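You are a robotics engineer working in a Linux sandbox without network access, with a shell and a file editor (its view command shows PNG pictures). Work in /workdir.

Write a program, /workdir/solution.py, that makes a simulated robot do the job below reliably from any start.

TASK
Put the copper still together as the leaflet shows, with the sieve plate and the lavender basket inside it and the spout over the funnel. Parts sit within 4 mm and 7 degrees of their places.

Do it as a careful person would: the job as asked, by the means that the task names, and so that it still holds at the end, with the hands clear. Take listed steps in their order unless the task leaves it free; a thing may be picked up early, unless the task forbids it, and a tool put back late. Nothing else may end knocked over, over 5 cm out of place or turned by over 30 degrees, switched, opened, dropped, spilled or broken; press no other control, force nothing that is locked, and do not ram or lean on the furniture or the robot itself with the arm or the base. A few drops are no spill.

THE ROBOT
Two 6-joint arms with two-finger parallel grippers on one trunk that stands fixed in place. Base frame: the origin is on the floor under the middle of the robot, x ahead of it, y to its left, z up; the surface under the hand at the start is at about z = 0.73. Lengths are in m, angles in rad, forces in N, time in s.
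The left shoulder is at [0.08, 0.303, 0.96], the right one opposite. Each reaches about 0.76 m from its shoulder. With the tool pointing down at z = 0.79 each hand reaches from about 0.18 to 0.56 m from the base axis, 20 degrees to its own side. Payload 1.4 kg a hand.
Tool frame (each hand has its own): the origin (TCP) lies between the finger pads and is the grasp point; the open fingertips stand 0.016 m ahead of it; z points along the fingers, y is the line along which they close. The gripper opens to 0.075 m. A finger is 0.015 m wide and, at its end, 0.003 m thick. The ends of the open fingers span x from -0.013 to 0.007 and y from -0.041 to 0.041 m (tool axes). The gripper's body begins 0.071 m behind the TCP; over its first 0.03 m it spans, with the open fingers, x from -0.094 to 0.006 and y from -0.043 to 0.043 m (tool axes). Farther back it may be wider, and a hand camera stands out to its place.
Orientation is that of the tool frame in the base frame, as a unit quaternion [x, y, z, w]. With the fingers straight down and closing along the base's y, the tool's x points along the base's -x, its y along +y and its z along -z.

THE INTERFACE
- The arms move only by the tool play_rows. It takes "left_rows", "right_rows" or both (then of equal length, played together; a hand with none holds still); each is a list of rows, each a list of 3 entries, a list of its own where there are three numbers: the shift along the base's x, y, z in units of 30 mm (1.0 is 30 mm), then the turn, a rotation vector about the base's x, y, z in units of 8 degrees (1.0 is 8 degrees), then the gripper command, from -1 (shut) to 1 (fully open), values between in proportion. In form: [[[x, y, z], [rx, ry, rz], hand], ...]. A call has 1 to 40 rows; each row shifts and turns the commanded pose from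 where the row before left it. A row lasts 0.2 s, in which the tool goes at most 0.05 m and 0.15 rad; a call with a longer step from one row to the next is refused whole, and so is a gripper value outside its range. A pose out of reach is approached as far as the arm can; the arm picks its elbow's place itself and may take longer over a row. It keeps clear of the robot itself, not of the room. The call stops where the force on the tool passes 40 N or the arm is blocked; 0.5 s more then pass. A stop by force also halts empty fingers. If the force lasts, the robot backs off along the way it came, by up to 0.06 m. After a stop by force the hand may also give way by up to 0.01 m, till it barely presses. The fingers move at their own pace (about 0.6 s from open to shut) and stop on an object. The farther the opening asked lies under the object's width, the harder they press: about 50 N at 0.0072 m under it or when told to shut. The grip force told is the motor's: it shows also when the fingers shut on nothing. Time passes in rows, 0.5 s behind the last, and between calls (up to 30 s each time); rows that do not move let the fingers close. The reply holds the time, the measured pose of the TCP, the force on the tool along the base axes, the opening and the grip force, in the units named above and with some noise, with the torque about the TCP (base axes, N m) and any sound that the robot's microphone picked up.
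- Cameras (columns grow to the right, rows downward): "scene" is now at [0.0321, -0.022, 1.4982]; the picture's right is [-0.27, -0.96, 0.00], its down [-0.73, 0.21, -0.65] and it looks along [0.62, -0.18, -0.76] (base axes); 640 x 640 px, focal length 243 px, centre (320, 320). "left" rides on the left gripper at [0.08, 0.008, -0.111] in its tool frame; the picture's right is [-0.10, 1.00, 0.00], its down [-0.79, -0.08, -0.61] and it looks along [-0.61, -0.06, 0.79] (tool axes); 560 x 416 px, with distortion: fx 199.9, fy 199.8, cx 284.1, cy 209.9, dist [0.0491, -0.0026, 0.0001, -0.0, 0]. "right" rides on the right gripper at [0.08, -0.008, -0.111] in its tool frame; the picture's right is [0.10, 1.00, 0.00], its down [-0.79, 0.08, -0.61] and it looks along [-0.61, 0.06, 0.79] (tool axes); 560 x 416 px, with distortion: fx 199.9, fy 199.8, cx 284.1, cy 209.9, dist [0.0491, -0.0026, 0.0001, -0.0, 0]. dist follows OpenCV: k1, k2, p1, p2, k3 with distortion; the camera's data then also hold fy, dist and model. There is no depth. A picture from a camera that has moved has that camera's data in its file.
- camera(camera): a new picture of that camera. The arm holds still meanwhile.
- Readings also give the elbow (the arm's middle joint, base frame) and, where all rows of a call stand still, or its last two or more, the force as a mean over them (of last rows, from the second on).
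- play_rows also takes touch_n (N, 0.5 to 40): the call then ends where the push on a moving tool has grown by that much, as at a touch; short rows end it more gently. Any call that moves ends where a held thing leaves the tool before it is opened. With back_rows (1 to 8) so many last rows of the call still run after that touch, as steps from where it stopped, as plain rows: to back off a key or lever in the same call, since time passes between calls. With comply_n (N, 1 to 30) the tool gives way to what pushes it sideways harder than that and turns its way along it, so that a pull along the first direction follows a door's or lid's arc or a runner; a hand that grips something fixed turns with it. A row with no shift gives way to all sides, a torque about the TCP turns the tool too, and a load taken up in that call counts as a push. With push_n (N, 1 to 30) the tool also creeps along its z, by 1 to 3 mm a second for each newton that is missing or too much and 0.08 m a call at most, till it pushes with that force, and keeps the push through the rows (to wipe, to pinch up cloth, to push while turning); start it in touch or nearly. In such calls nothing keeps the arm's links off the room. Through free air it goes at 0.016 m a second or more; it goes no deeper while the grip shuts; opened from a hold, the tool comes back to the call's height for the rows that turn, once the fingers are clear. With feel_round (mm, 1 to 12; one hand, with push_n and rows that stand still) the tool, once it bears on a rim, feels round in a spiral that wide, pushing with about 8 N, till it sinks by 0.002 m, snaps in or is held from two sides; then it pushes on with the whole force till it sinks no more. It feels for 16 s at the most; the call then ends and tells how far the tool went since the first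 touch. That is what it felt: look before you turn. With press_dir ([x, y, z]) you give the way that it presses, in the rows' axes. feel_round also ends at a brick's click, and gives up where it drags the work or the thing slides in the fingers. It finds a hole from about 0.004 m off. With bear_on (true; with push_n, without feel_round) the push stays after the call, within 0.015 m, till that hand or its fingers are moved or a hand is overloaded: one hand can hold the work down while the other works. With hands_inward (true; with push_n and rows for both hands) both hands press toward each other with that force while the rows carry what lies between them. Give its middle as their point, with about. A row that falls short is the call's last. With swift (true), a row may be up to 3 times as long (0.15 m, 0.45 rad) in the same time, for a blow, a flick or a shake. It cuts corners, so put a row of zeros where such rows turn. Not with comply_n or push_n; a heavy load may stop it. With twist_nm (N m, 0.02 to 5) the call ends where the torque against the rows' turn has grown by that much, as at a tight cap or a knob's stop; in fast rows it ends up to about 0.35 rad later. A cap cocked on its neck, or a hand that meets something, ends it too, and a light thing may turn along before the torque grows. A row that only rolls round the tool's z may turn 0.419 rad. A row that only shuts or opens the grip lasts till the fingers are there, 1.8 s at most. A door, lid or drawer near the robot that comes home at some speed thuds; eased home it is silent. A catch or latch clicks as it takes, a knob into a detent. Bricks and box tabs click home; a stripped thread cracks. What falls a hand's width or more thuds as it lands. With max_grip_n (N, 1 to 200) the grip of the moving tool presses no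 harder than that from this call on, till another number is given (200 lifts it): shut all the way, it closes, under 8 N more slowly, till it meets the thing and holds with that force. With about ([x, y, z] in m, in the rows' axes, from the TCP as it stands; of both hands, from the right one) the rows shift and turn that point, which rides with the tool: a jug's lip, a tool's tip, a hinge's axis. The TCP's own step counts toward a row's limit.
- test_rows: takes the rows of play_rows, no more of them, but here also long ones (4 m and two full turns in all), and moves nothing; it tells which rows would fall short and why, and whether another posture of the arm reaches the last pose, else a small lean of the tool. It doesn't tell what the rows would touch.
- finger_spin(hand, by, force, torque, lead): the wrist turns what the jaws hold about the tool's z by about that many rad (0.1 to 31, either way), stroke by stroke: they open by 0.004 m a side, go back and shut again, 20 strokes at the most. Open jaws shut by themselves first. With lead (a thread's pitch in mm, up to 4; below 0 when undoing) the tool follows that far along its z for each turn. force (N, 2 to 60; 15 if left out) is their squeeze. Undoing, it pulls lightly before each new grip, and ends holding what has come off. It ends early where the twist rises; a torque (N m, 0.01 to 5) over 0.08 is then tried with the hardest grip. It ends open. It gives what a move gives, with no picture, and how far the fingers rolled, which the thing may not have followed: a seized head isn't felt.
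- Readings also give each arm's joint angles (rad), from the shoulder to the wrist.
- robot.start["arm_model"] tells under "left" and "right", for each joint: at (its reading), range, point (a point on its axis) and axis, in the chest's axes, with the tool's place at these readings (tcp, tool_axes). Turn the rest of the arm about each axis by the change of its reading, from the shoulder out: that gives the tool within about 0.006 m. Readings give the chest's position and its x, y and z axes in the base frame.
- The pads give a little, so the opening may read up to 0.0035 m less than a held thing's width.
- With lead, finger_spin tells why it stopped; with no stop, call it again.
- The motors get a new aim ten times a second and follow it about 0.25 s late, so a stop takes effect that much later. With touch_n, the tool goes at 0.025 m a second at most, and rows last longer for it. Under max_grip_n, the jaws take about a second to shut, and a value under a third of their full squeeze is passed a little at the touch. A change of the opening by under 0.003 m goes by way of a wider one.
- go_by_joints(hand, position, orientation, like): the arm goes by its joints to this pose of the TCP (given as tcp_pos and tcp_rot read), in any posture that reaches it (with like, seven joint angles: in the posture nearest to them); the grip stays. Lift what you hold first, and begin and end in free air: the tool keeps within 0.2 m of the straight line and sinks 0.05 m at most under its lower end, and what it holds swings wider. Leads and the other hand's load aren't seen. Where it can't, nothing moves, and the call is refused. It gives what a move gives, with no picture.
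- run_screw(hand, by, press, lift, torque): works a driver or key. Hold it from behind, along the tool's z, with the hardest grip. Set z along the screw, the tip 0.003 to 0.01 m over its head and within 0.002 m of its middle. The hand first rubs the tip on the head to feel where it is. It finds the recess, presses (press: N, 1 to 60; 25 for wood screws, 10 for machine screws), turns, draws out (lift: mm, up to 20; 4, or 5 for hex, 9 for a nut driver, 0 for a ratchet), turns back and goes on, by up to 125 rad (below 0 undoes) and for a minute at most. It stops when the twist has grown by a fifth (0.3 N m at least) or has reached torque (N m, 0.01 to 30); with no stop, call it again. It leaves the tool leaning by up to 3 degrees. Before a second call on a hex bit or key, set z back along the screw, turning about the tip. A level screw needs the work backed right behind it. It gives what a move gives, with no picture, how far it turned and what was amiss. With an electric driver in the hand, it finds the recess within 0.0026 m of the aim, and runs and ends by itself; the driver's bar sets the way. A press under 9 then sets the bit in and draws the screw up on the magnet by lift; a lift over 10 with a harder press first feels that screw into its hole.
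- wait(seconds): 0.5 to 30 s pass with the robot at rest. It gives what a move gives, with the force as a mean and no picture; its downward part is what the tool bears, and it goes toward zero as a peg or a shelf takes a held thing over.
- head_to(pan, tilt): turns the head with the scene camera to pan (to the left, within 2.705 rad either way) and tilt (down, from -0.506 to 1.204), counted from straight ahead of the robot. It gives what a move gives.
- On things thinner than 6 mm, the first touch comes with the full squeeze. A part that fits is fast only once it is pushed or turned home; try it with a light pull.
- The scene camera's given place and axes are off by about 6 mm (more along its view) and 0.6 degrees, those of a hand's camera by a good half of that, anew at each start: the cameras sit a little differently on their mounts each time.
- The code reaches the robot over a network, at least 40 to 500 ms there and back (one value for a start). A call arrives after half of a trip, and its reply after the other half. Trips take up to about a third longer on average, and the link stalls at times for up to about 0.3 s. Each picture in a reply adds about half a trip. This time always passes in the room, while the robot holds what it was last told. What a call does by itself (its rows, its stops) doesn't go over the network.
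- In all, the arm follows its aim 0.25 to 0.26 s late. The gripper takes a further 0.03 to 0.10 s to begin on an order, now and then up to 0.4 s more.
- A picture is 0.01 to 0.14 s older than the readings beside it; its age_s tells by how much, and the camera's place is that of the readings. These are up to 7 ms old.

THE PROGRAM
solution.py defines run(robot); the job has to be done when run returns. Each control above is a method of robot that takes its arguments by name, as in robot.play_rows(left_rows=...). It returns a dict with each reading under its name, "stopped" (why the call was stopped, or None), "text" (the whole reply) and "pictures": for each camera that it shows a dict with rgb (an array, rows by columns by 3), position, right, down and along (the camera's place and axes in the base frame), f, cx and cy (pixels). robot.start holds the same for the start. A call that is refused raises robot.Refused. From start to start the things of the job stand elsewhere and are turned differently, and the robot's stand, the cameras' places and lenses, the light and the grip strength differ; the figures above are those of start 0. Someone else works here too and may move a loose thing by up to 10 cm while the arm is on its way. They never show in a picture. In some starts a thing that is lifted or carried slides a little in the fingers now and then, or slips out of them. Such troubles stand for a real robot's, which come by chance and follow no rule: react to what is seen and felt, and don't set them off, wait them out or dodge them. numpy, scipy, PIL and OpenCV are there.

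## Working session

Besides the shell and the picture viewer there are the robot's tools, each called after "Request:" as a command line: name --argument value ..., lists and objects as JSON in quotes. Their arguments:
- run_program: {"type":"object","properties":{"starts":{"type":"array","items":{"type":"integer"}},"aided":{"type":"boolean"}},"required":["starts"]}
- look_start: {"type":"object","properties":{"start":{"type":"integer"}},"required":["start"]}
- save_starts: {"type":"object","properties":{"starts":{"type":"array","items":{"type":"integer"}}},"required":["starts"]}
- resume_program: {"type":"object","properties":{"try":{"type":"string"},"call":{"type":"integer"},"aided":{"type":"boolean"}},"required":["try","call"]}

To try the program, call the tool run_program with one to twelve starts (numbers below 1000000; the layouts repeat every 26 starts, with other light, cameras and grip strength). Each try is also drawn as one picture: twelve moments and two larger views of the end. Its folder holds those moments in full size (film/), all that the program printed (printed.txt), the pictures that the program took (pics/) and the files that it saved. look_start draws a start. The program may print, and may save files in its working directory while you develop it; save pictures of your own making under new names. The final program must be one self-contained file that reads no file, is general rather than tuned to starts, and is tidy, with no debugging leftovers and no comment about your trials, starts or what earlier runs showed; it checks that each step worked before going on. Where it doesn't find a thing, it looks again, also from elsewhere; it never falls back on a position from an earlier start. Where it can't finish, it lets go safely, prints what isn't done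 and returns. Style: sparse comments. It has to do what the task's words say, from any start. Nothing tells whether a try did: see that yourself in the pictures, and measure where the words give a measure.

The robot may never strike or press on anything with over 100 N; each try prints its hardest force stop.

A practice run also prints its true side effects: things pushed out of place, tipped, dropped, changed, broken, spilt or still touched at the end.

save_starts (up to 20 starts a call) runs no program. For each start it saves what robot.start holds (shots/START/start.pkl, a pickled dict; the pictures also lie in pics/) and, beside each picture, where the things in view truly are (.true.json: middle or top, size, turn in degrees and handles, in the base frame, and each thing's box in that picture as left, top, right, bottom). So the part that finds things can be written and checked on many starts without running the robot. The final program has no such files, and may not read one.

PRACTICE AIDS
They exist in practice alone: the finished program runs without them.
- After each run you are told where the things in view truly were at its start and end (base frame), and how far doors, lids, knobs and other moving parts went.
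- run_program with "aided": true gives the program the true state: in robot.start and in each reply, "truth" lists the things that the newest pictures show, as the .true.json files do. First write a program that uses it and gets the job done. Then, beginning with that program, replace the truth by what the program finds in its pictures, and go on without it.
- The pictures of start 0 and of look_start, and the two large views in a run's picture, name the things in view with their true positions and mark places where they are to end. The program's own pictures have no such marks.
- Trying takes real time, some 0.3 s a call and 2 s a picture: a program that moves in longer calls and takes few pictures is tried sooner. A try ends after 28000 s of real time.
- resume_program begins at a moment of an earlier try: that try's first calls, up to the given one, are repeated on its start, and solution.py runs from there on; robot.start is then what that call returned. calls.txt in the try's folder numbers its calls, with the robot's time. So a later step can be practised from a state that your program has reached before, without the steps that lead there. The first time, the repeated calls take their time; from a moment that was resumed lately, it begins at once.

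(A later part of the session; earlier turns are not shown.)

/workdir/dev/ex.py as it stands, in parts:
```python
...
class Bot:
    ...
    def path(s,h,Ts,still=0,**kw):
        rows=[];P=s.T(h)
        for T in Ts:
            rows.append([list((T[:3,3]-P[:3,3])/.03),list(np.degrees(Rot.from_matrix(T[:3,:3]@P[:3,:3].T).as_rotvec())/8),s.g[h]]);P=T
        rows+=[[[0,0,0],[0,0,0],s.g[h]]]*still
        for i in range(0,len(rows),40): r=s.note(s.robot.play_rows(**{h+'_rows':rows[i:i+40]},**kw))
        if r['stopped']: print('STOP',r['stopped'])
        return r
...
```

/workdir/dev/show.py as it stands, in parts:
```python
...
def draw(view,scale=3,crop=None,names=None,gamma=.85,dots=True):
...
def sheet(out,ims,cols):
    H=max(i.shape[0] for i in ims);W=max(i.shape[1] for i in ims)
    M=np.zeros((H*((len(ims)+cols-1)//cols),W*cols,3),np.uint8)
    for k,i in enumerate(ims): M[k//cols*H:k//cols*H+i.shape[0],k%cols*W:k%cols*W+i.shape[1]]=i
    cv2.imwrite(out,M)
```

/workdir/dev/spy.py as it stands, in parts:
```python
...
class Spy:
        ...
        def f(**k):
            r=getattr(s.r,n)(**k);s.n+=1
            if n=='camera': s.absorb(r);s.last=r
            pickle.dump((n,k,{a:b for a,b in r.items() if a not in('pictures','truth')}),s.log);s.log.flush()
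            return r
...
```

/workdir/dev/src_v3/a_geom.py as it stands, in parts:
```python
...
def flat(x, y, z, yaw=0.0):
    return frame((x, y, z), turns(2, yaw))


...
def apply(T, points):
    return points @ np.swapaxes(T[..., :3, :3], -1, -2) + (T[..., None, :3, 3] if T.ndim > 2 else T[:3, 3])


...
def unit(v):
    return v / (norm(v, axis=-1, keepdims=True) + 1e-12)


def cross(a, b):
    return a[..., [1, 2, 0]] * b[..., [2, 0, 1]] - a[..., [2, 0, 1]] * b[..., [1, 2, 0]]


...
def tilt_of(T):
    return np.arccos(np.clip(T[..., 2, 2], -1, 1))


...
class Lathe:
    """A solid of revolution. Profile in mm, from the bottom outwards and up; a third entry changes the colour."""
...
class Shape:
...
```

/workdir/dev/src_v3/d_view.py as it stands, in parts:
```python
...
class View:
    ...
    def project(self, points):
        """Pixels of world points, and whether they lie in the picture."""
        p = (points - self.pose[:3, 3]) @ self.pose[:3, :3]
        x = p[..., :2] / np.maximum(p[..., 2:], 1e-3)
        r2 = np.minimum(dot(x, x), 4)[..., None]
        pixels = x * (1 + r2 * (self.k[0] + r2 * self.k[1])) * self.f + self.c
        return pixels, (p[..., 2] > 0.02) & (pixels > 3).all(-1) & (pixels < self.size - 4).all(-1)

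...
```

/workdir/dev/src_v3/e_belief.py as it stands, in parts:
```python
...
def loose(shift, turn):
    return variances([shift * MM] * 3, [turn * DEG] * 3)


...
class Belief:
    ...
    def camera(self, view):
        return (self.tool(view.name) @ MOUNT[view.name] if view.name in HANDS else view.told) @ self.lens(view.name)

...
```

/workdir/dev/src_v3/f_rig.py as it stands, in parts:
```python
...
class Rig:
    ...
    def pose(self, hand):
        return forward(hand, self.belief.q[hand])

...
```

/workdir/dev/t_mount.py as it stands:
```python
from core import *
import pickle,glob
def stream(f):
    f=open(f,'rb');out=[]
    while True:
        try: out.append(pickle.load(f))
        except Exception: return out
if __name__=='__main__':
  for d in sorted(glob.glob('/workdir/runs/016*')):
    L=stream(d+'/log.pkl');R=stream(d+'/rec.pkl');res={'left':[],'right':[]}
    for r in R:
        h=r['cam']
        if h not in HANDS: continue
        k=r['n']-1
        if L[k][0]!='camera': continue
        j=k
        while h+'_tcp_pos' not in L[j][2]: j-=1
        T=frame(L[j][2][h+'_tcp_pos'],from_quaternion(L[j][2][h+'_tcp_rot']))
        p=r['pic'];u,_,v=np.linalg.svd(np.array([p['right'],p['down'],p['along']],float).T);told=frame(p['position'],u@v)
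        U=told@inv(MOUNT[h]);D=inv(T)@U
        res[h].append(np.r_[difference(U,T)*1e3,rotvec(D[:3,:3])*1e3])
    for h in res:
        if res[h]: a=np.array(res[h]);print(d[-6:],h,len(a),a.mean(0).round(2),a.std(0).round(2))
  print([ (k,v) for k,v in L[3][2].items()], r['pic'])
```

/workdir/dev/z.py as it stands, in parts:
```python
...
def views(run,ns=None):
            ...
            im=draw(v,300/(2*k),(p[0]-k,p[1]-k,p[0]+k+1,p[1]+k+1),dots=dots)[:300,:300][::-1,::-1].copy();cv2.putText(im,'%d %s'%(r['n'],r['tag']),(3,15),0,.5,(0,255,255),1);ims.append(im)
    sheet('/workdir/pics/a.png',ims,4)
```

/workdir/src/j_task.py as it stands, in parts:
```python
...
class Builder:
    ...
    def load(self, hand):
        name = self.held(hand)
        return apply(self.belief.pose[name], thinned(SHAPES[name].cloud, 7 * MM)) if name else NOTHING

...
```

```bash
cd /workdir; cat dev/replay.py | head -40; for r in 022_start11 022_start14 022_start17 019_start0 019_start12 019_start3 019_start8 022_start0 019_start14; do echo $r $(grep -h "pressed" runs/$r/notes.txt | awk '$5>3.3{printf "%s:%s ",$1,substr($2,1,3)}'); done
cat > dev/x_spiral.py <<'E'
import numpy as np
from scipy.spatial.transform import Rotation as Ro
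np.set_printoptions(precision=1,suppress=True,linewidth=200)
def run(robot,variant):
    r=robot.start
    h='right' if r['right_grip_width']<0.06 and r['right_grip_force']>3 else 'left'
    R0=Ro.from_quat(r[h+'_tcp_rot']);arm=R0.inv().apply([0,0,-0.04])
    foot=lambda r:(np.array(r[h+'_tcp_pos'])+Ro.from_quat(r[h+'_tcp_rot']).apply(arm))*1e3
    F=lambda r:np.array(r.get(h+'_mean force',r[h+'_contact_force']))
    def go(steps,still=2,**k):
        return robot.play_rows(**{h+'_rows':[[(np.array(s)/30).tolist(),[0,0,0],-1] for s in list(steps)+[[0,0,0]]*still]},**k)
    p0=foot(r);print('F0',F(r));out=[]
    if variant[0]=='feel':
        r=go([],3,push_n=4,feel_round=variant[1],press_dir=[0,0,-1]);print(r['stopped'],foot(r)-p0,r['t']-robot.start['t'])
    if variant[0]=='own':
        want=variant[1]
        for k in range(1,variant[2]):
            a=2.6*np.sqrt(k)*1.25;goal=0.55*np.sqrt(k)*np.array([np.cos(a),np.sin(a)])
            d=goal-(foot(r)-p0)[:2]
            r=go([[*(d*0.5),np.clip(F(r)[2]-want,-1.5,1.5)*0.7],[*(d*0.5),0]],1)
            out.append('%.1f,%.1f,%.1f/%.1f'%(*(foot(r)-p0),F(r)[2]))
            if (foot(r)-p0)[2]<-2.2: break
        print(len(out),' '.join(out))
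    if variant[0]=='rows':
        last=np.zeros(2)
        for rad in variant[2]:
            pts=[rad*np.array([np.cos(a),np.sin(a)]) for a in np.arange(1,13)*np.pi/6];st=np.diff([last]+pts,axis=0);last=pts[-1]
            r=go([[*s,0] for s in st],0,push_n=variant[1],press_dir=[0,0,-1])
            out.append('%.1f,%.1f,%.1f/%.1f'%(*(foot(r)-p0),F(r)[2]))
            if (foot(r)-p0)[2]<-2.2: break
        print(len(out),' '.join(out))
    print('rot %.1f'%np.degrees((Ro.from_quat(r[h+'_tcp_rot'])*R0.inv()).magnitude()))
    r=robot.camera(camera=h)
    print([(t['name'][:9],t['centre'],t['tilt'],t['yaw']) for t in r['truth'] if any(w in t['name'] for w in('pillar','base'))])
E
cat > solution.py <<'E'
import sys; sys.path.insert(0,'/workdir/dev')
import x_spiral
def run(robot): x_spiral.run(robot,('own',2.0,40))
E
```

```text
from spy import *
from t_mount import stream
import glob,json,os
class Replay:
    def __init__(s,d):
        s.L=stream(d+'/log.pkl');s.P=sorted(f for f in glob.glob(d+'/pics/*.png') if '/000_' not in f);s.k=0;s.p=0
        n=int(d.split('start')[1]);s.start=pickle.load(open(d+'/start.pkl' if os.path.exists(d+'/start.pkl') else f'/workdir/shots/{n}/start.pkl','rb'));s.layout=n%26
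    def __getattr__(s,n):
        def f(**k):
            name,args,r=s.L[s.k];s.k+=1;r=dict(r);assert name==n,(name,n,s.k)
            if n=='camera':
                f=s.P[s.p];s.p+=1;j=json.load(open(f[:-3]+'json'));j['rgb']=cv2.imread(f)[...,::-1];r['pictures']={k['camera']:j}
            return r
        return f
def surveyed(d):
    b=Builder(Replay(d));keep={}
    f=b.world.find_parts
    def g(names,clues): keep['clues']=clues;keep['stage']=pickle.dumps(b.belief);f(names,clues)
    b.world.find_parts=g;b.survey();b.world.find_parts=f;return b,keep
if __name__=='__main__':
    import sys
    TR=pickle.load(open('truths.pkl','rb'))
    for d in sorted(glob.glob('/workdir/runs/'+sys.argv[1])):
        b,keep=surveyed(d);B=b.belief;tr=TR[b.rig.robot.layout];G=B.pose['base']@inv(truth_pose(tr['base']));out=d[-10:]
        for n in PARTS:
            if n not in B.pose: out+=' | %s T%d MISSING'%(n,tr[n]['tilt']);continue
            T=B.pose[n];U=G@truth_pose(tr[n]);sh=SHAPES[n]
            e=norm(apply(T,sh.centre)-apply(U,sh.centre))*1e3 if not tr[n]['tilt'] or n!='bucket' else norm(apply(T,sh.centre)-apply(G,np.array(tr[n]['centre'])))*1e3
            a=tilt_of(T)/DEG;y=wrap(yaw_of(T)-yaw_of(U),2*np.pi/max(PARTS[n].ways,1))/DEG*(PARTS[n].ways>0 and not tr[n]['tilt'])
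            if e>6 or abs(a-tr[n]['tilt'])>3 or abs(y)>4 or b.world.log[n][2]<.5: out+=' | %s e%.0f t%.0f/%d y%.0f s%.2f %.2f'%(n,e,a,tr[n]['tilt'],y,*b.world.log[n][:2])
        print(out,flush=True)
022_start11 93:pil 105:pil 118:pil 129:pil 144:pil 158:pil 208:pil 221:pil 234:pil
022_start14 58:fla 71:fla 83:fla 96:fla 108:fla 158:pil 172:pil 184:pil
022_start17 91:pil 103:pil 626:the
019_start0 91:pil 98:pil 110:pil 118:pil 129:pil 138:pil 146:pil 157:pil 687:swa
019_start12 89:pil 98:pil 108:pil 117:pil 127:pil 138:pil 146:pil 196:pil 206:pil 217:pil 225:pil 235:pil 245:pil 256:pil 378:bur 389:bur 397:bur 406:bur 417:bur 425:bur
019_start3 122:pil 131:pil 140:pil 150:pil 160:pil 172:pil 181:pil 250:pil 261:pil 272:pil 280:pil 289:pil 303:pil
019_start8 90:pil 101:pil 110:pil 119:pil 300:buc
022_start0 345:sie 360:sie 374:sie 390:sie 404:sie 419:sie 468:sie 483:sie 498:sie 699:swa
019_start14 112:pil 302:buc
```

Request:
resume_program --try "022_start11" --call 93 --aided true

```text
start 11: the program ran to its end; ended at 224 s after 30 calls; force stops 0; side effects: st pillar is still touched; picture: runs/023_start11/film.png
truly, at the start (base frame, m): still base middle [0.422, 0.018, 0.741], turned 76.0 degrees; spirit burner middle [0.27, 0.181, 0.746], turned -169.0 degrees; stove ring middle [0.231, 0.263, 0.766], turned -133.0 degrees; copper boiler middle [0.427, 0.362, 0.773], turned -90.0 degrees; sieve plate middle [0.222, 0.014, 0.743], turned -29.0 degrees; copper column middle [0.325, 0.452, 0.756], turned -102.0 degrees; lavender basket middle [0.485, 0.441, 0.749], turned -165.0 degrees; onion helmet middle [0.197, 0.125, 0.758], turned 152.0 degrees; square pillar middle [0.246, -0.192, 0.773], turned -92.0 degrees; blue receiving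 flask middle [0.21, -0.353, 0.77], turned 97.0 degrees; porcelain funnel middle [0.182, -0.261, 0.745], turned 92.0 degrees; cooling bucket middle [0.363, -0.329, 0.781], turned -177.0 degrees; cooling coil middle [0.306, -0.242, 0.785], turned 134.0 degrees; swan neck middle [0.46, -0.27, 0.782], turned -92.0 degrees; thermometer middle [0.201, -0.103, 0.745], turned 121.0 degrees; boiler board middle [0.335, 0.31, 0.736], turned -90.0 degrees
truly, at the end (base frame, m): still base middle [0.422, 0.018, 0.741], turned 76.0 degrees; spirit burner middle [0.27, 0.181, 0.746], turned -169.0 degrees; stove ring middle [0.231, 0.263, 0.766], turned -133.0 degrees; copper boiler middle [0.427, 0.362, 0.773], turned -90.0 degrees; sieve plate middle [0.222, 0.014, 0.743], turned -29.0 degrees; copper column middle [0.325, 0.452, 0.756], turned -102.0 degrees; lavender basket middle [0.485, 0.441, 0.749], turned -165.0 degrees; onion helmet middle [0.197, 0.125, 0.758], turned 152.0 degrees; square pillar middle [0.43, 0.05, 0.78], turned -14.0 degrees; blue receiving flask middle [0.447, 0.113, 0.764], turned -113.0 degrees; porcelain funnel middle [0.182, -0.261, 0.745], turned 92.0 degrees; cooling bucket middle [0.363, -0.33, 0.781], turned -176.0 degrees; cooling coil middle [0.307, -0.244, 0.785], turned 136.0 degrees; swan neck middle [0.458, -0.27, 0.782], turned -91.0 degrees; thermometer middle [0.201, -0.103, 0.745], turned 121.0 degrees; green t-shirt middle [0.613, 0.244, 0.762], its own corners (two of the hem, then the upper outer ends) [[0.534, 0.239, 0.731], [0.606, 0.248, 0.731], [0.662, 0.146, 0.731], [0.558, 0.321, 0.731]], the middle of its top edge [0.697, 0.222, 0.735], 21% lying open
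F0 [0.7 0.8 3.7]
29 -0.3,-0.1,-0.1/3.2 0.2,-0.4,0.1/1.0 0.5,-0.4,0.0/1.8 0.5,-0.6,-0.1/0.7 0.2,-0.1,-0.2/1.5 0.0,0.7,-0.2/0.7 -0.4,1.7,-0.2/1.9 -0.1,1.4,-0.1/4.0 -0.1,1.1,-0.1/2.9 0.1,0.3,0.3/3.4 0.1,-0.3,0.4/1.5 0.3,-0.9,0.1/1.4 0.2,-1.2,0.1/0.2 0.4,-1.4,-0.2/2.0 1.0,-1.3,-0.2/0.0 1.1,-1.0,-0.4/1.9 1.1,-0.2,-0.5/0.8 0.4,1.5,-0.3/1.3 0.6,1.4,-0.3/1.3 0.3,2.3,-0.4/2.7 0.2,2.8,-0.2/4.0 0.0,2.6,0.0/3.6 -0.6,2.7,0.2/2.0 -0.8,2.2,0.3/3.3 -1.1,0.1,0.3/2.0 -1.7,-2.1,0.3/0.6 -2.4,-3.8,-0.3/0.4 -2.0,-3.7,-2.1/0.6 -1.5,-3.7,-4.8/-0.5
rot 1.8
[('still bas', [0.422, 0.018, 0.741], 0, 76.0), ('square pi', [0.43, 0.05, 0.78], 4, -14.0)]
```

```bash
cd /workdir/dev; cat > z2.py <<'E'
"""z2.py part radius zfrac run:n ... overlay crops round a point on the part's axis"""
from z import *
ims=[];name=sys.argv[1];rad=float(sys.argv[2])*MM;zf=float(sys.argv[3])
for a in sys.argv[4:]:
    run,ns=a.split(':')
    for r,v in views(run,[int(n) for n in ns.split(',')]):
        c=apply(r['things'][name],SHAPES[name].centre*(1,1,zf));p=v.project(c)[0];k=rad*v.f[0]/((c-v.pose[:3,3])@v.pose[:3,2])
        im=draw(v,300/(2*k),(p[0]-k,p[1]-k,p[0]+k+1,p[1]+k+1),dots=1)[:300,:300][::-1,::-1].copy();cv2.putText(im,'%s %d %s'%(run[-3:],r['n'],r['tag']),(3,15),0,.5,(0,255,255),1);ims.append(im)
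sheet('/workdir/pics/a.png',ims,4)
E
grep -h "pillar.*\(lifted\|over\|near\|aligned\)" ../runs/022_start14/notes.txt ../runs/022_start17/notes.txt | cut -c1-150 | head -32;  python z2.py pillar 25 0 022_start11:81,83,85,89 022_start14:149,151,155,166 022_start17:80,82,87,98
```

```text
137 pillar   hover     e-1.7 1.2 38.2 r1.3 F0 -0 0 w37 | pill 0.66/62 base 0.70/292 | abs t0 b-t -0.7 -4.3 0.1 t0.0
146 pillar   lifted    F0 1 -1 w18 | pill 0.62/74 base 0.73/291 | abs t1 b-t -0.8 -4.3 0.4 t1.3
148 pillar   over      e4.9 -1.1 39.3 r1.0 F-0 -1 -0 w18 | pill 0.65/76 base 0.77/174 | true 25 29 68 t2 b-t -0.3 -0.8 3.3 t0.8
150 pillar   near      e-0.3 -2.2 29.3 r1.1 F1 -0 0 w18 | pill 0.63/77 base 0.80/163 | true 20 28 58 t2 b-t -0.1 -0.8 3.3 t1.0
154 pillar   near      e0.3 1.4 23.3 r0.6 F-0 0 -0 w18 | pill 0.61/77 base 0.78/167 | true 20 31 52 t3 b-t 0.3 -0.7 3.2 t0.2
156 pillar   aligned   e-0.2 0.2 15.4 r0.5 F1 0 2 w18
162 pillar   near      e-5.9 -0.5 28.0 r0.7 F-0 -1 -0 w18 | pill 0.68/76 base 0.79/173 | true 14 28 59 t1 b-t 0.3 0.1 1.0 t0.5
167 pillar   near      e0.4 1.3 21.2 r0.9 F-0 0 1 w18 | pill 0.68/75 base 0.79/166 | true 20 30 53 t2 b-t 0.4 -0.4 0.2 t0.8
169 pillar   aligned   e-0.2 -0.2 14.0 r0.5 F-1 -0 0 w18
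176 pillar   near      e-2.8 -1.6 33.9 r1.7 F-0 -2 0 w18 | pill 0.69/75 base 0.79/173 | true 17 28 65 t1 b-t 0.8 0.0 0.8 t1.6
180 pillar   near      e-0.5 1.4 21.8 r1.2 F0 1 0 w18 | pill 0.69/75 base 0.78/167 | true 19 31 53 t0 b-t 0.7 -0.4 0.7 t0.8
181 pillar   aligned   e-0.8 1.1 15.9 r1.0 F1 0 -0 w18
188 pillar   near      e-5.0 -1.9 32.3 r1.5 F-1 -1 -1 w18 | pill 0.71/75 base 0.80/177 | true 15 28 64 t1 b-t 0.6 -0.4 0.1 t1.5
192 pillar   near      e-2.2 -0.9 21.2 r1.0 F0 0 0 w18 | pill 0.72/75 base 0.80/166 | true 18 28 53 t0 b-t 0.2 0.3 0.1 t0.9
193 pillar   aligned   e-2.0 -2.9 14.1 r0.9 F0 1 -0 w18
 69 pillar   hover     e1.0 -1.6 40.5 r1.5 F1 0 0 w36 | pill 0.65/72 base 0.74/302 | abs t0 b-t -10.6 4.8 0.1 t0.0
 79 pillar   lifted    F0 0 -1 w17 | pill 0.72/91 base 0.74/302 | abs t1 b-t -10.8 4.7 0.3 t0.8
 81 pillar   over      e7.1 0.2 41.1 r1.1 F-2 -1 -1 w17 | pill 0.75/90 base 0.77/169 | true 42 0 73 t1 b-t -0.3 1.1 0.1 t1.0
 83 pillar   near      e-4.1 -0.7 28.9 r0.7 F-1 0 -0 w17 | pill 0.74/91 base 0.76/166 | true 32 0 60 t1 b-t -0.8 1.1 0.8 t0.7
 86 pillar   near      e-0.8 1.0 22.6 r0.3 F0 0 0 w17 | pill 0.73/91 base 0.77/165 | true 35 2 54 t0 b-t -0.9 0.7 0.5 t0.3
 89 pillar   aligned   e1.1 1.0 15.5 r0.4 F0 0 0 w17
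 95 pillar   near      e-7.6 2.4 31.3 r2.7 F1 1 -0 w17 | pill 0.75/91 base 0.77/170 | true 29 3 63 t2 b-t -0.2 1.2 0.2 t2.3
 98 pillar   near      e-1.9 -0.2 22.4 r1.9 F0 0 -1 w17 | pill 0.75/91 base 0.77/166 | true 34 1 54 t2 b-t 0.1 0.5 0.3 t1.6
100 pillar   aligned   e-0.2 -1.0 14.3 r1.4 F1 0 0 w17
```

View /workdir/pics/a.png

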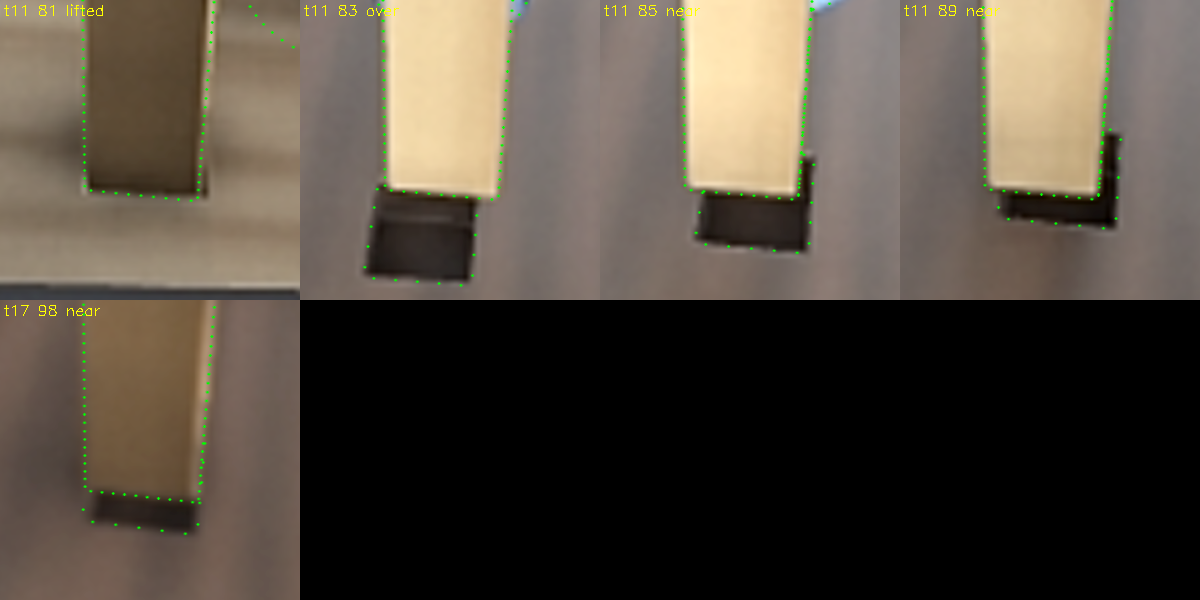

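```bash
cd /workdir; for d in runs/022* runs/019*; do echo ${d:5} $(grep -h "thermometer \(down\|left\|inspect\|fault\|plan\)" $d/notes.txt | sed -E 's/.*(plan [a-z]* c[0-9.]* lean [0-9]* [0-9]*).*/[\1]/; s/.*(fault [0-9.]*).*/\1;/; s/^ *[0-9]+ thermometer (.).*true .* (t[0-9]+) b-t .* t([0-9.]+).*/\1:\2~\3/; /abs/d; /thermometer/d' ); done | cut -c1-420
```

```text
022_start0 [plan right c6.2 lean 40 40] fault 99.22; d:t0~0.7 l:t7~2.9 i:t7~3.9 i:t7~4.1 fault 0.71; [plan right c7.0 lean 44 40] i:t7~2.7 i:t7~4.1 fault 0.71; i:t7~6.3 i:t7~5.8 fault 0.97;
022_start10 i:t0~2.3 i:t0~3.0 fault ;
022_start11 [plan left c10.7 lean 50 50] fault 88.63; d:t1~1.2 l:t0~2.7 i:t0~1.7 i:t0~2.1 fault 0.32; i:t0~4.2 i:t0~3.6 fault 0.53;
022_start12 [plan right c5.6 lean 30 30] fault 114.42; d:t1~0.9 l:t0~2.8 i:t0~3.0 i:t0~3.1 fault 0.48; i:t0~1.9 i:t0~2.4 fault 0.50;
022_start14 [plan right c10.1 lean 10 10] fault 81.46; d:t2~0.3 l:t0~1.9 i:t0~0.8 i:t0~0.5 fault 0.45; i:t0~0.4 i:t0~1.2 fault 0.55;
022_start15 [plan left c5.3 lean 20 20] fault 87.52; d:t2~0.6 l:t0~2.6 i:t0~2.7 i:t0~2.2 fault 0.51; i:t0~0.9 i:t0~1.1 fault 0.38;
022_start17 [plan right c5.1 lean 20 20] fault 74.45; d:t1~0.7 l:t0~3.1 i:t0~2.0 i:t0~2.4 fault 0.59; i:t0~3.0 i:t0~2.5 fault 0.49;
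022_start8 [plan right c6.8 lean 40 40] fault 112.67; d:t0~0.7 l:t0~0.5 i:t0~1.5 i:t0~1.7 fault 1.05; [plan right c7.2 lean 30 30] i:t0~2.1 fault 1.02; d:t1~0.3 l:t0~3.3 i:t0~3.4 i:t0~2.7 fault 0.43; i:t0~1.1 i:t0~2.2 fault 0.38;
019_start0 fault ; [plan right c7.6 lean 40 40] fault 99.98; d:t1~1.2 l:t6~9.3 i:t6~9.7 i:t6~9.4 fault 83.90; i:t6~100.2 i:t6~100.2 i:t6~100.2 fault 91.45; i:t6~72.0 i:t6~72.7 i:t6~72.9 fault 92.47; i:t6~71.8 i:t6~71.5 i:t6~70.8 fault 91.30; i:t6~70.2 i:t6~71.8 i:t6~72.0 fault 97.59; i:t6~99.7 i:t6~99.3 i:t6~99.9 fault 72.58; [plan right c10.8 lean 29 60] i:t6~96.9 i:t6~96.8 i:t6~97.1 fault 129.23; [plan right c8.3 l
019_start1 [plan right c6.0 lean 30 30] fault 103.47; d:t0~0.1 l:t7~4.2 i:t7~5.3 i:t7~5.5 fault 0.91; [plan right c7.2 lean 35 30] i:t7~4.0 i:t7~4.8 fault 0.80; d:t1~0.8 l:t0~2.5 i:t0~2.2 i:t0~2.0 fault 0.56; i:t0~2.7 i:t0~2.6 fault 0.52;
019_start12
019_start13 [plan right c7.7 lean 40 40] fault 129.16; d:t0~1.0 l:t0~2.6 i:t0~2.2 i:t0~1.7 fault 0.30; i:t0~2.2 i:t0~1.8 fault 0.73;
019_start14 [plan right c6.7 lean 20 20] fault 82.96; d:t27~1.3 fault 95.27; [plan left c9.7 lean 24 20] fault 143.97; [plan right c5.9 lean 10 20] fault 88.47; fault 94.09; [plan left c9.2 lean 16 20] [plan right c8.8 lean 21 20]
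019_start3 [plan right c5.0 lean 20 20] fault 120.69; fault 117.73; [plan right c9.3 lean 10 80] fault 117.79; d:t1~1.2 l:t0~0.3 i:t0~0.3 i:t0~0.3 fault 0.28; i:t0~0.2 i:t0~0.8 fault 0.47;
019_start8
019_start9 [plan right c6.1 lean 20 20] fault 147.37; d:t2~1.1 l:t0~3.0 i:t0~1.7 i:t0~1.8 fault 0.61; i:t0~1.1 i:t0~2.1 fault 1.15; [plan right c6.7 lean 20 20] i:t0~0.2 fault 0.88; d:t3~0.3 l:t0~2.3 i:t0~1.7 i:t0~1.6 fault 0.71; i:t0~1.9 i:t0~2.8 fault 1.20; [plan right c6.6 lean 30 30] i:t0~0.4 fault 0.91; d:t4~2.1 d:t1~0.9 l:t0~1.5 i:t0~1.8 i:t0~1.6 fault 0.64; i:t0~1.6 i:t0~3.3 fault 0.93;
```

```bash
cd /workdir/dev; grep -h "thermometer \(left\|inspect\)" ../runs/022_start0/notes.txt ../runs/022_start11/notes.txt ../runs/022_start12/notes.txt | cut -c1-140; python z2.py thermometer 24 1.3 022_start0:$(grep "thermometer \(left\|inspect\).*true" ../runs/022_start0/notes.txt | awk '{printf "%s,",$1}' | cut -d, -f1,2,3,6,7) 022_start11:$(grep "thermometer \(left\|inspect\).*true" ../runs/022_start11/notes.txt | awk '{printf "%s,",$1}' | cut -d, -f1,2,4,5) 022_start12:$(grep "thermometer \(left\|inspect\).*true" ../runs/022_start12/notes.txt | awk '{printf "%s,",$1}' | cut -d, -f1,2,3)
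```

```text
724 thermometer inspect   F2 -0 -1 w44 | ther 0.75/68 | abs t0 b-t 4.9 0.7 0.3 t0.1
758 thermometer left      F-0 -0 -1 w38 | ther 0.72/92 swan 0.71/131 | true -1 59 48 t7 b-t -0.2 0.4 -2.1 t2.9
760 thermometer inspect   F-2 0 -0 w38 | ther 0.65/69 swan 0.68/116 | true -1 59 48 t7 b-t -1.0 0.2 -1.5 t3.9
762 thermometer inspect   F-3 -5 -2 w38 | ther 0.68/68 swan 0.66/141 | true -1 59 48 t7 b-t -1.0 0.3 -1.5 t4.1
764 thermometer inspect   F1 0 0 w44 | ther 0.76/73 swan 0.64/169 | true -1 59 48 t7 b-t -0.5 0.6 -2.0 t2.7
766 thermometer inspect   F1 0 1 w44 | ther 0.66/68 swan 0.68/112 | true -1 59 48 t7 b-t -0.6 0.2 -1.7 t4.1
778 thermometer inspect   F2 -2 1 w44 | ther 0.63/65 swan 0.71/120 | true -1 59 48 t7 b-t -0.7 0.2 -1.4 t6.3
780 thermometer inspect   F2 1 1 w44 | ther 0.73/73 swan 0.65/154 | true -1 59 48 t7 b-t -0.8 -0.5 -1.1 t5.8
721 thermometer inspect   F-0 -0 1 w44 | ther 0.70/67 | abs t0 b-t -5.5 1.9 0.5 t0.1
754 thermometer left      F-1 -0 -0 w38 | ther 0.72/90 swan 0.73/143 | true -15 -58 47 t0 b-t 0.3 0.4 -0.8 t2.7
756 thermometer inspect   F0 -0 0 w38 | ther 0.68/68 swan 0.58/109 | true -15 -58 47 t0 b-t -0.1 0.7 -0.4 t1.7
758 thermometer inspect   F0 -2 0 w38 | ther 0.68/73 swan 0.71/153 | true -15 -58 47 t0 b-t -0.0 0.7 -0.4 t2.1 LOW coil 0.31/41
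770 thermometer inspect   F-0 0 -1 w38 | ther 0.71/67 swan 0.58/112 | true -15 -58 47 t0 b-t -0.2 -0.4 -1.1 t4.2
772 thermometer inspect   F0 -1 0 w38 | ther 0.70/71 swan 0.70/183 | true -15 -58 47 t0 b-t 0.2 0.7 -0.7 t3.6
589 thermometer inspect   F0 1 -1 w44 | ther 0.72/67 | abs t0 b-t 1.3 1.0 0.4 t0.0
620 thermometer left      F-2 1 1 w38 | ther 0.77/88 swan 0.63/163 | true 5 59 48 t0 b-t 0.9 -0.3 -1.9 t2.8
622 thermometer inspect   F-0 -1 1 w38 | ther 0.53/64 swan 0.62/105 | true 5 59 48 t0 b-t 0.3 -0.3 -1.5 t3.0
624 thermometer inspect   F0 -0 0 w38 | ther 0.52/69 swan 0.59/152 | true 5 59 48 t0 b-t 0.2 -0.1 -1.5 t3.1
636 thermometer inspect   F-0 1 1 w38 | ther 0.61/64 swan 0.64/108 | true 5 59 48 t0 b-t 1.0 -0.1 -1.4 t1.9
638 thermometer inspect   F0 0 1 w38 | ther 0.66/70 swan 0.59/170 | true 5 59 48 t0 b-t 0.8 0.0 -1.4 t2.4
```

View /workdir/pics/a.png

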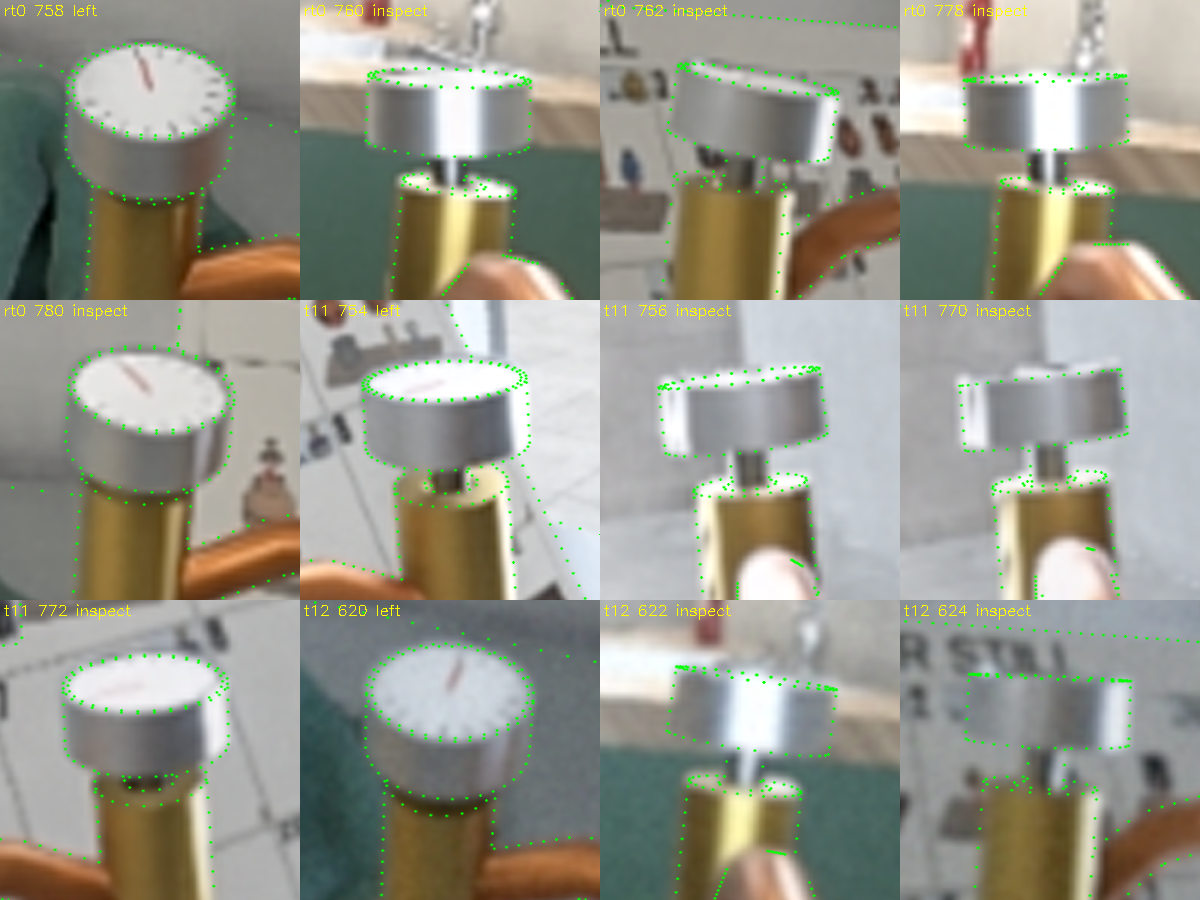

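```bash
cd /workdir/dev; cat > t_th.py <<'E'
from z import *
import os
if not os.path.exists('th.pkl'):
    D=[]
    for d in sorted(glob.glob('/workdir/runs/022*')+glob.glob('/workdir/runs/019*')):
        ns=[int(l.split()[0]) for l in open(d+'/notes.txt') if ('thermometer left' in l or 'thermometer inspect' in l) and 'true' in l or ' final' in l]
        for r,v in views(d.split('/')[-1],ns):
            if 'thermometer' in r['truth'] and 'thermometer' in r['things'] and r['truth']['thermometer']['centre'][2]>.97 and tilt_of(r['things']['thermometer'])<.2 and r['seen'].get('thermometer',(0,0))[1]>30:
                v.blockers=[];v.fixed=[];D.append((d[-11:],r['n'],r['things']['thermometer'],r['things']['swan'],r['truth']['thermometer'],v))
    pickle.dump(D,open('th.pkl','wb'))
D=pickle.load(open('th.pkl','rb'));print(len(D),D[0][4])
def test(profile,vague=(),show=False):
    sh=Shape(Lathe(profile,vague=vague));E=[]
    for d,n,T,S,tr,v in D:
        if tr['tilt']: continue
        v.blockers=[('swan',SHAPES['swan'],S)]
        U,s,w=fit(sh,flat(*apply(T,.026*Z)[:2],apply(S,.0775*Z)[2]),loose(2,8),[v]);sight=unit(U[:3,3]+.026*Z-v.pose[:3,3]);f=unit(sight*(1,1,0));side=cross(Z,f)
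        E.append((np.arcsin(-sight[2])/DEG,U[:3,2]@f/DEG,U[:3,2]@side/DEG,s))
    E=np.array(E)
    print(' | '.join('el%d n%d pitch %.1f~%.1f roll %.1f~%.1f s%.2f'%(a,len(e),e[:,1].mean(),e[:,1].std(),e[:,2].mean(),e[:,2].std(),e[:,3].mean()) for a,b in((-20,12),(12,32),(32,90)) for e in [E[(E[:,0]>a)&(E[:,0]<=b)]]))
test([(0, 0, STEEL), (2.9, 0), (2.9, 21), (13, 21), (13, 31), (12.2, 31, WHITE), (0, 31)])
for lo,hi,r in ((21,31,13),(21,30.5,13),(21.5,31,13),(20.5,31,13),(21,31,12.7),(21,31,13.3)):
    print(lo,hi,r,end=' ');test([(0, 0, STEEL), (2.9, 0), (2.9, lo), (r, lo), (r, hi, WHITE), (0, hi)])
E
python t_th.py
```

```text
109 {'name': 'thermometer', 'centre': [0.549, -0.139, 0.978], 'size': [0.026, 0.026, 0.031], 'yaw': -89.0, 'tilt': 6, 'foot_top_z': [0.96, 0.995]}
el-20 n38 pitch 0.7~2.7 roll 0.4~1.2 s0.52 | el12 n23 pitch 2.6~1.7 roll 0.2~0.7 s0.60 | el32 n29 pitch 0.3~3.2 roll 0.0~0.6 s0.58
21 31 13 el-20 n38 pitch 0.3~2.5 roll 0.1~0.9 s0.50 | el12 n23 pitch 3.3~1.7 roll -0.1~0.9 s0.56 | el32 n29 pitch 0.5~4.5 roll 0.0~0.8 s0.59
21 30.5 13 el-20 n38 pitch 0.1~2.2 roll 0.1~0.9 s0.49 | el12 n23 pitch 3.0~1.5 roll -0.2~0.9 s0.55 | el32 n29 pitch 0.7~4.5 roll -0.1~1.0 s0.59
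21.5 31 13 el-20 n38 pitch 0.0~2.3 roll 0.1~0.9 s0.49 | el12 n23 pitch 3.0~1.5 roll -0.2~0.9 s0.55 | el32 n29 pitch 0.7~4.5 roll -0.1~1.0 s0.59
20.5 31 13 el-20 n38 pitch 0.8~2.6 roll 0.2~1.5 s0.50 | el12 n23 pitch 3.4~1.8 roll 0.1~0.8 s0.56 | el32 n29 pitch 0.4~4.5 roll 0.0~0.8 s0.59
21 31 12.7 el-20 n38 pitch 0.4~2.4 roll 0.2~0.8 s0.51 | el12 n23 pitch 2.7~1.7 roll -0.2~0.7 s0.57 | el32 n29 pitch -0.1~4.4 roll 0.1~0.6 s0.60
21 31 13.3 el-20 n38 pitch 0.6~2.6 roll 0.3~1.0 s0.49 | el12 n23 pitch 3.8~1.6 roll -0.2~1.0 s0.56 | el32 n29 pitch 1.3~4.8 roll -0.2~0.9 s0.57
```

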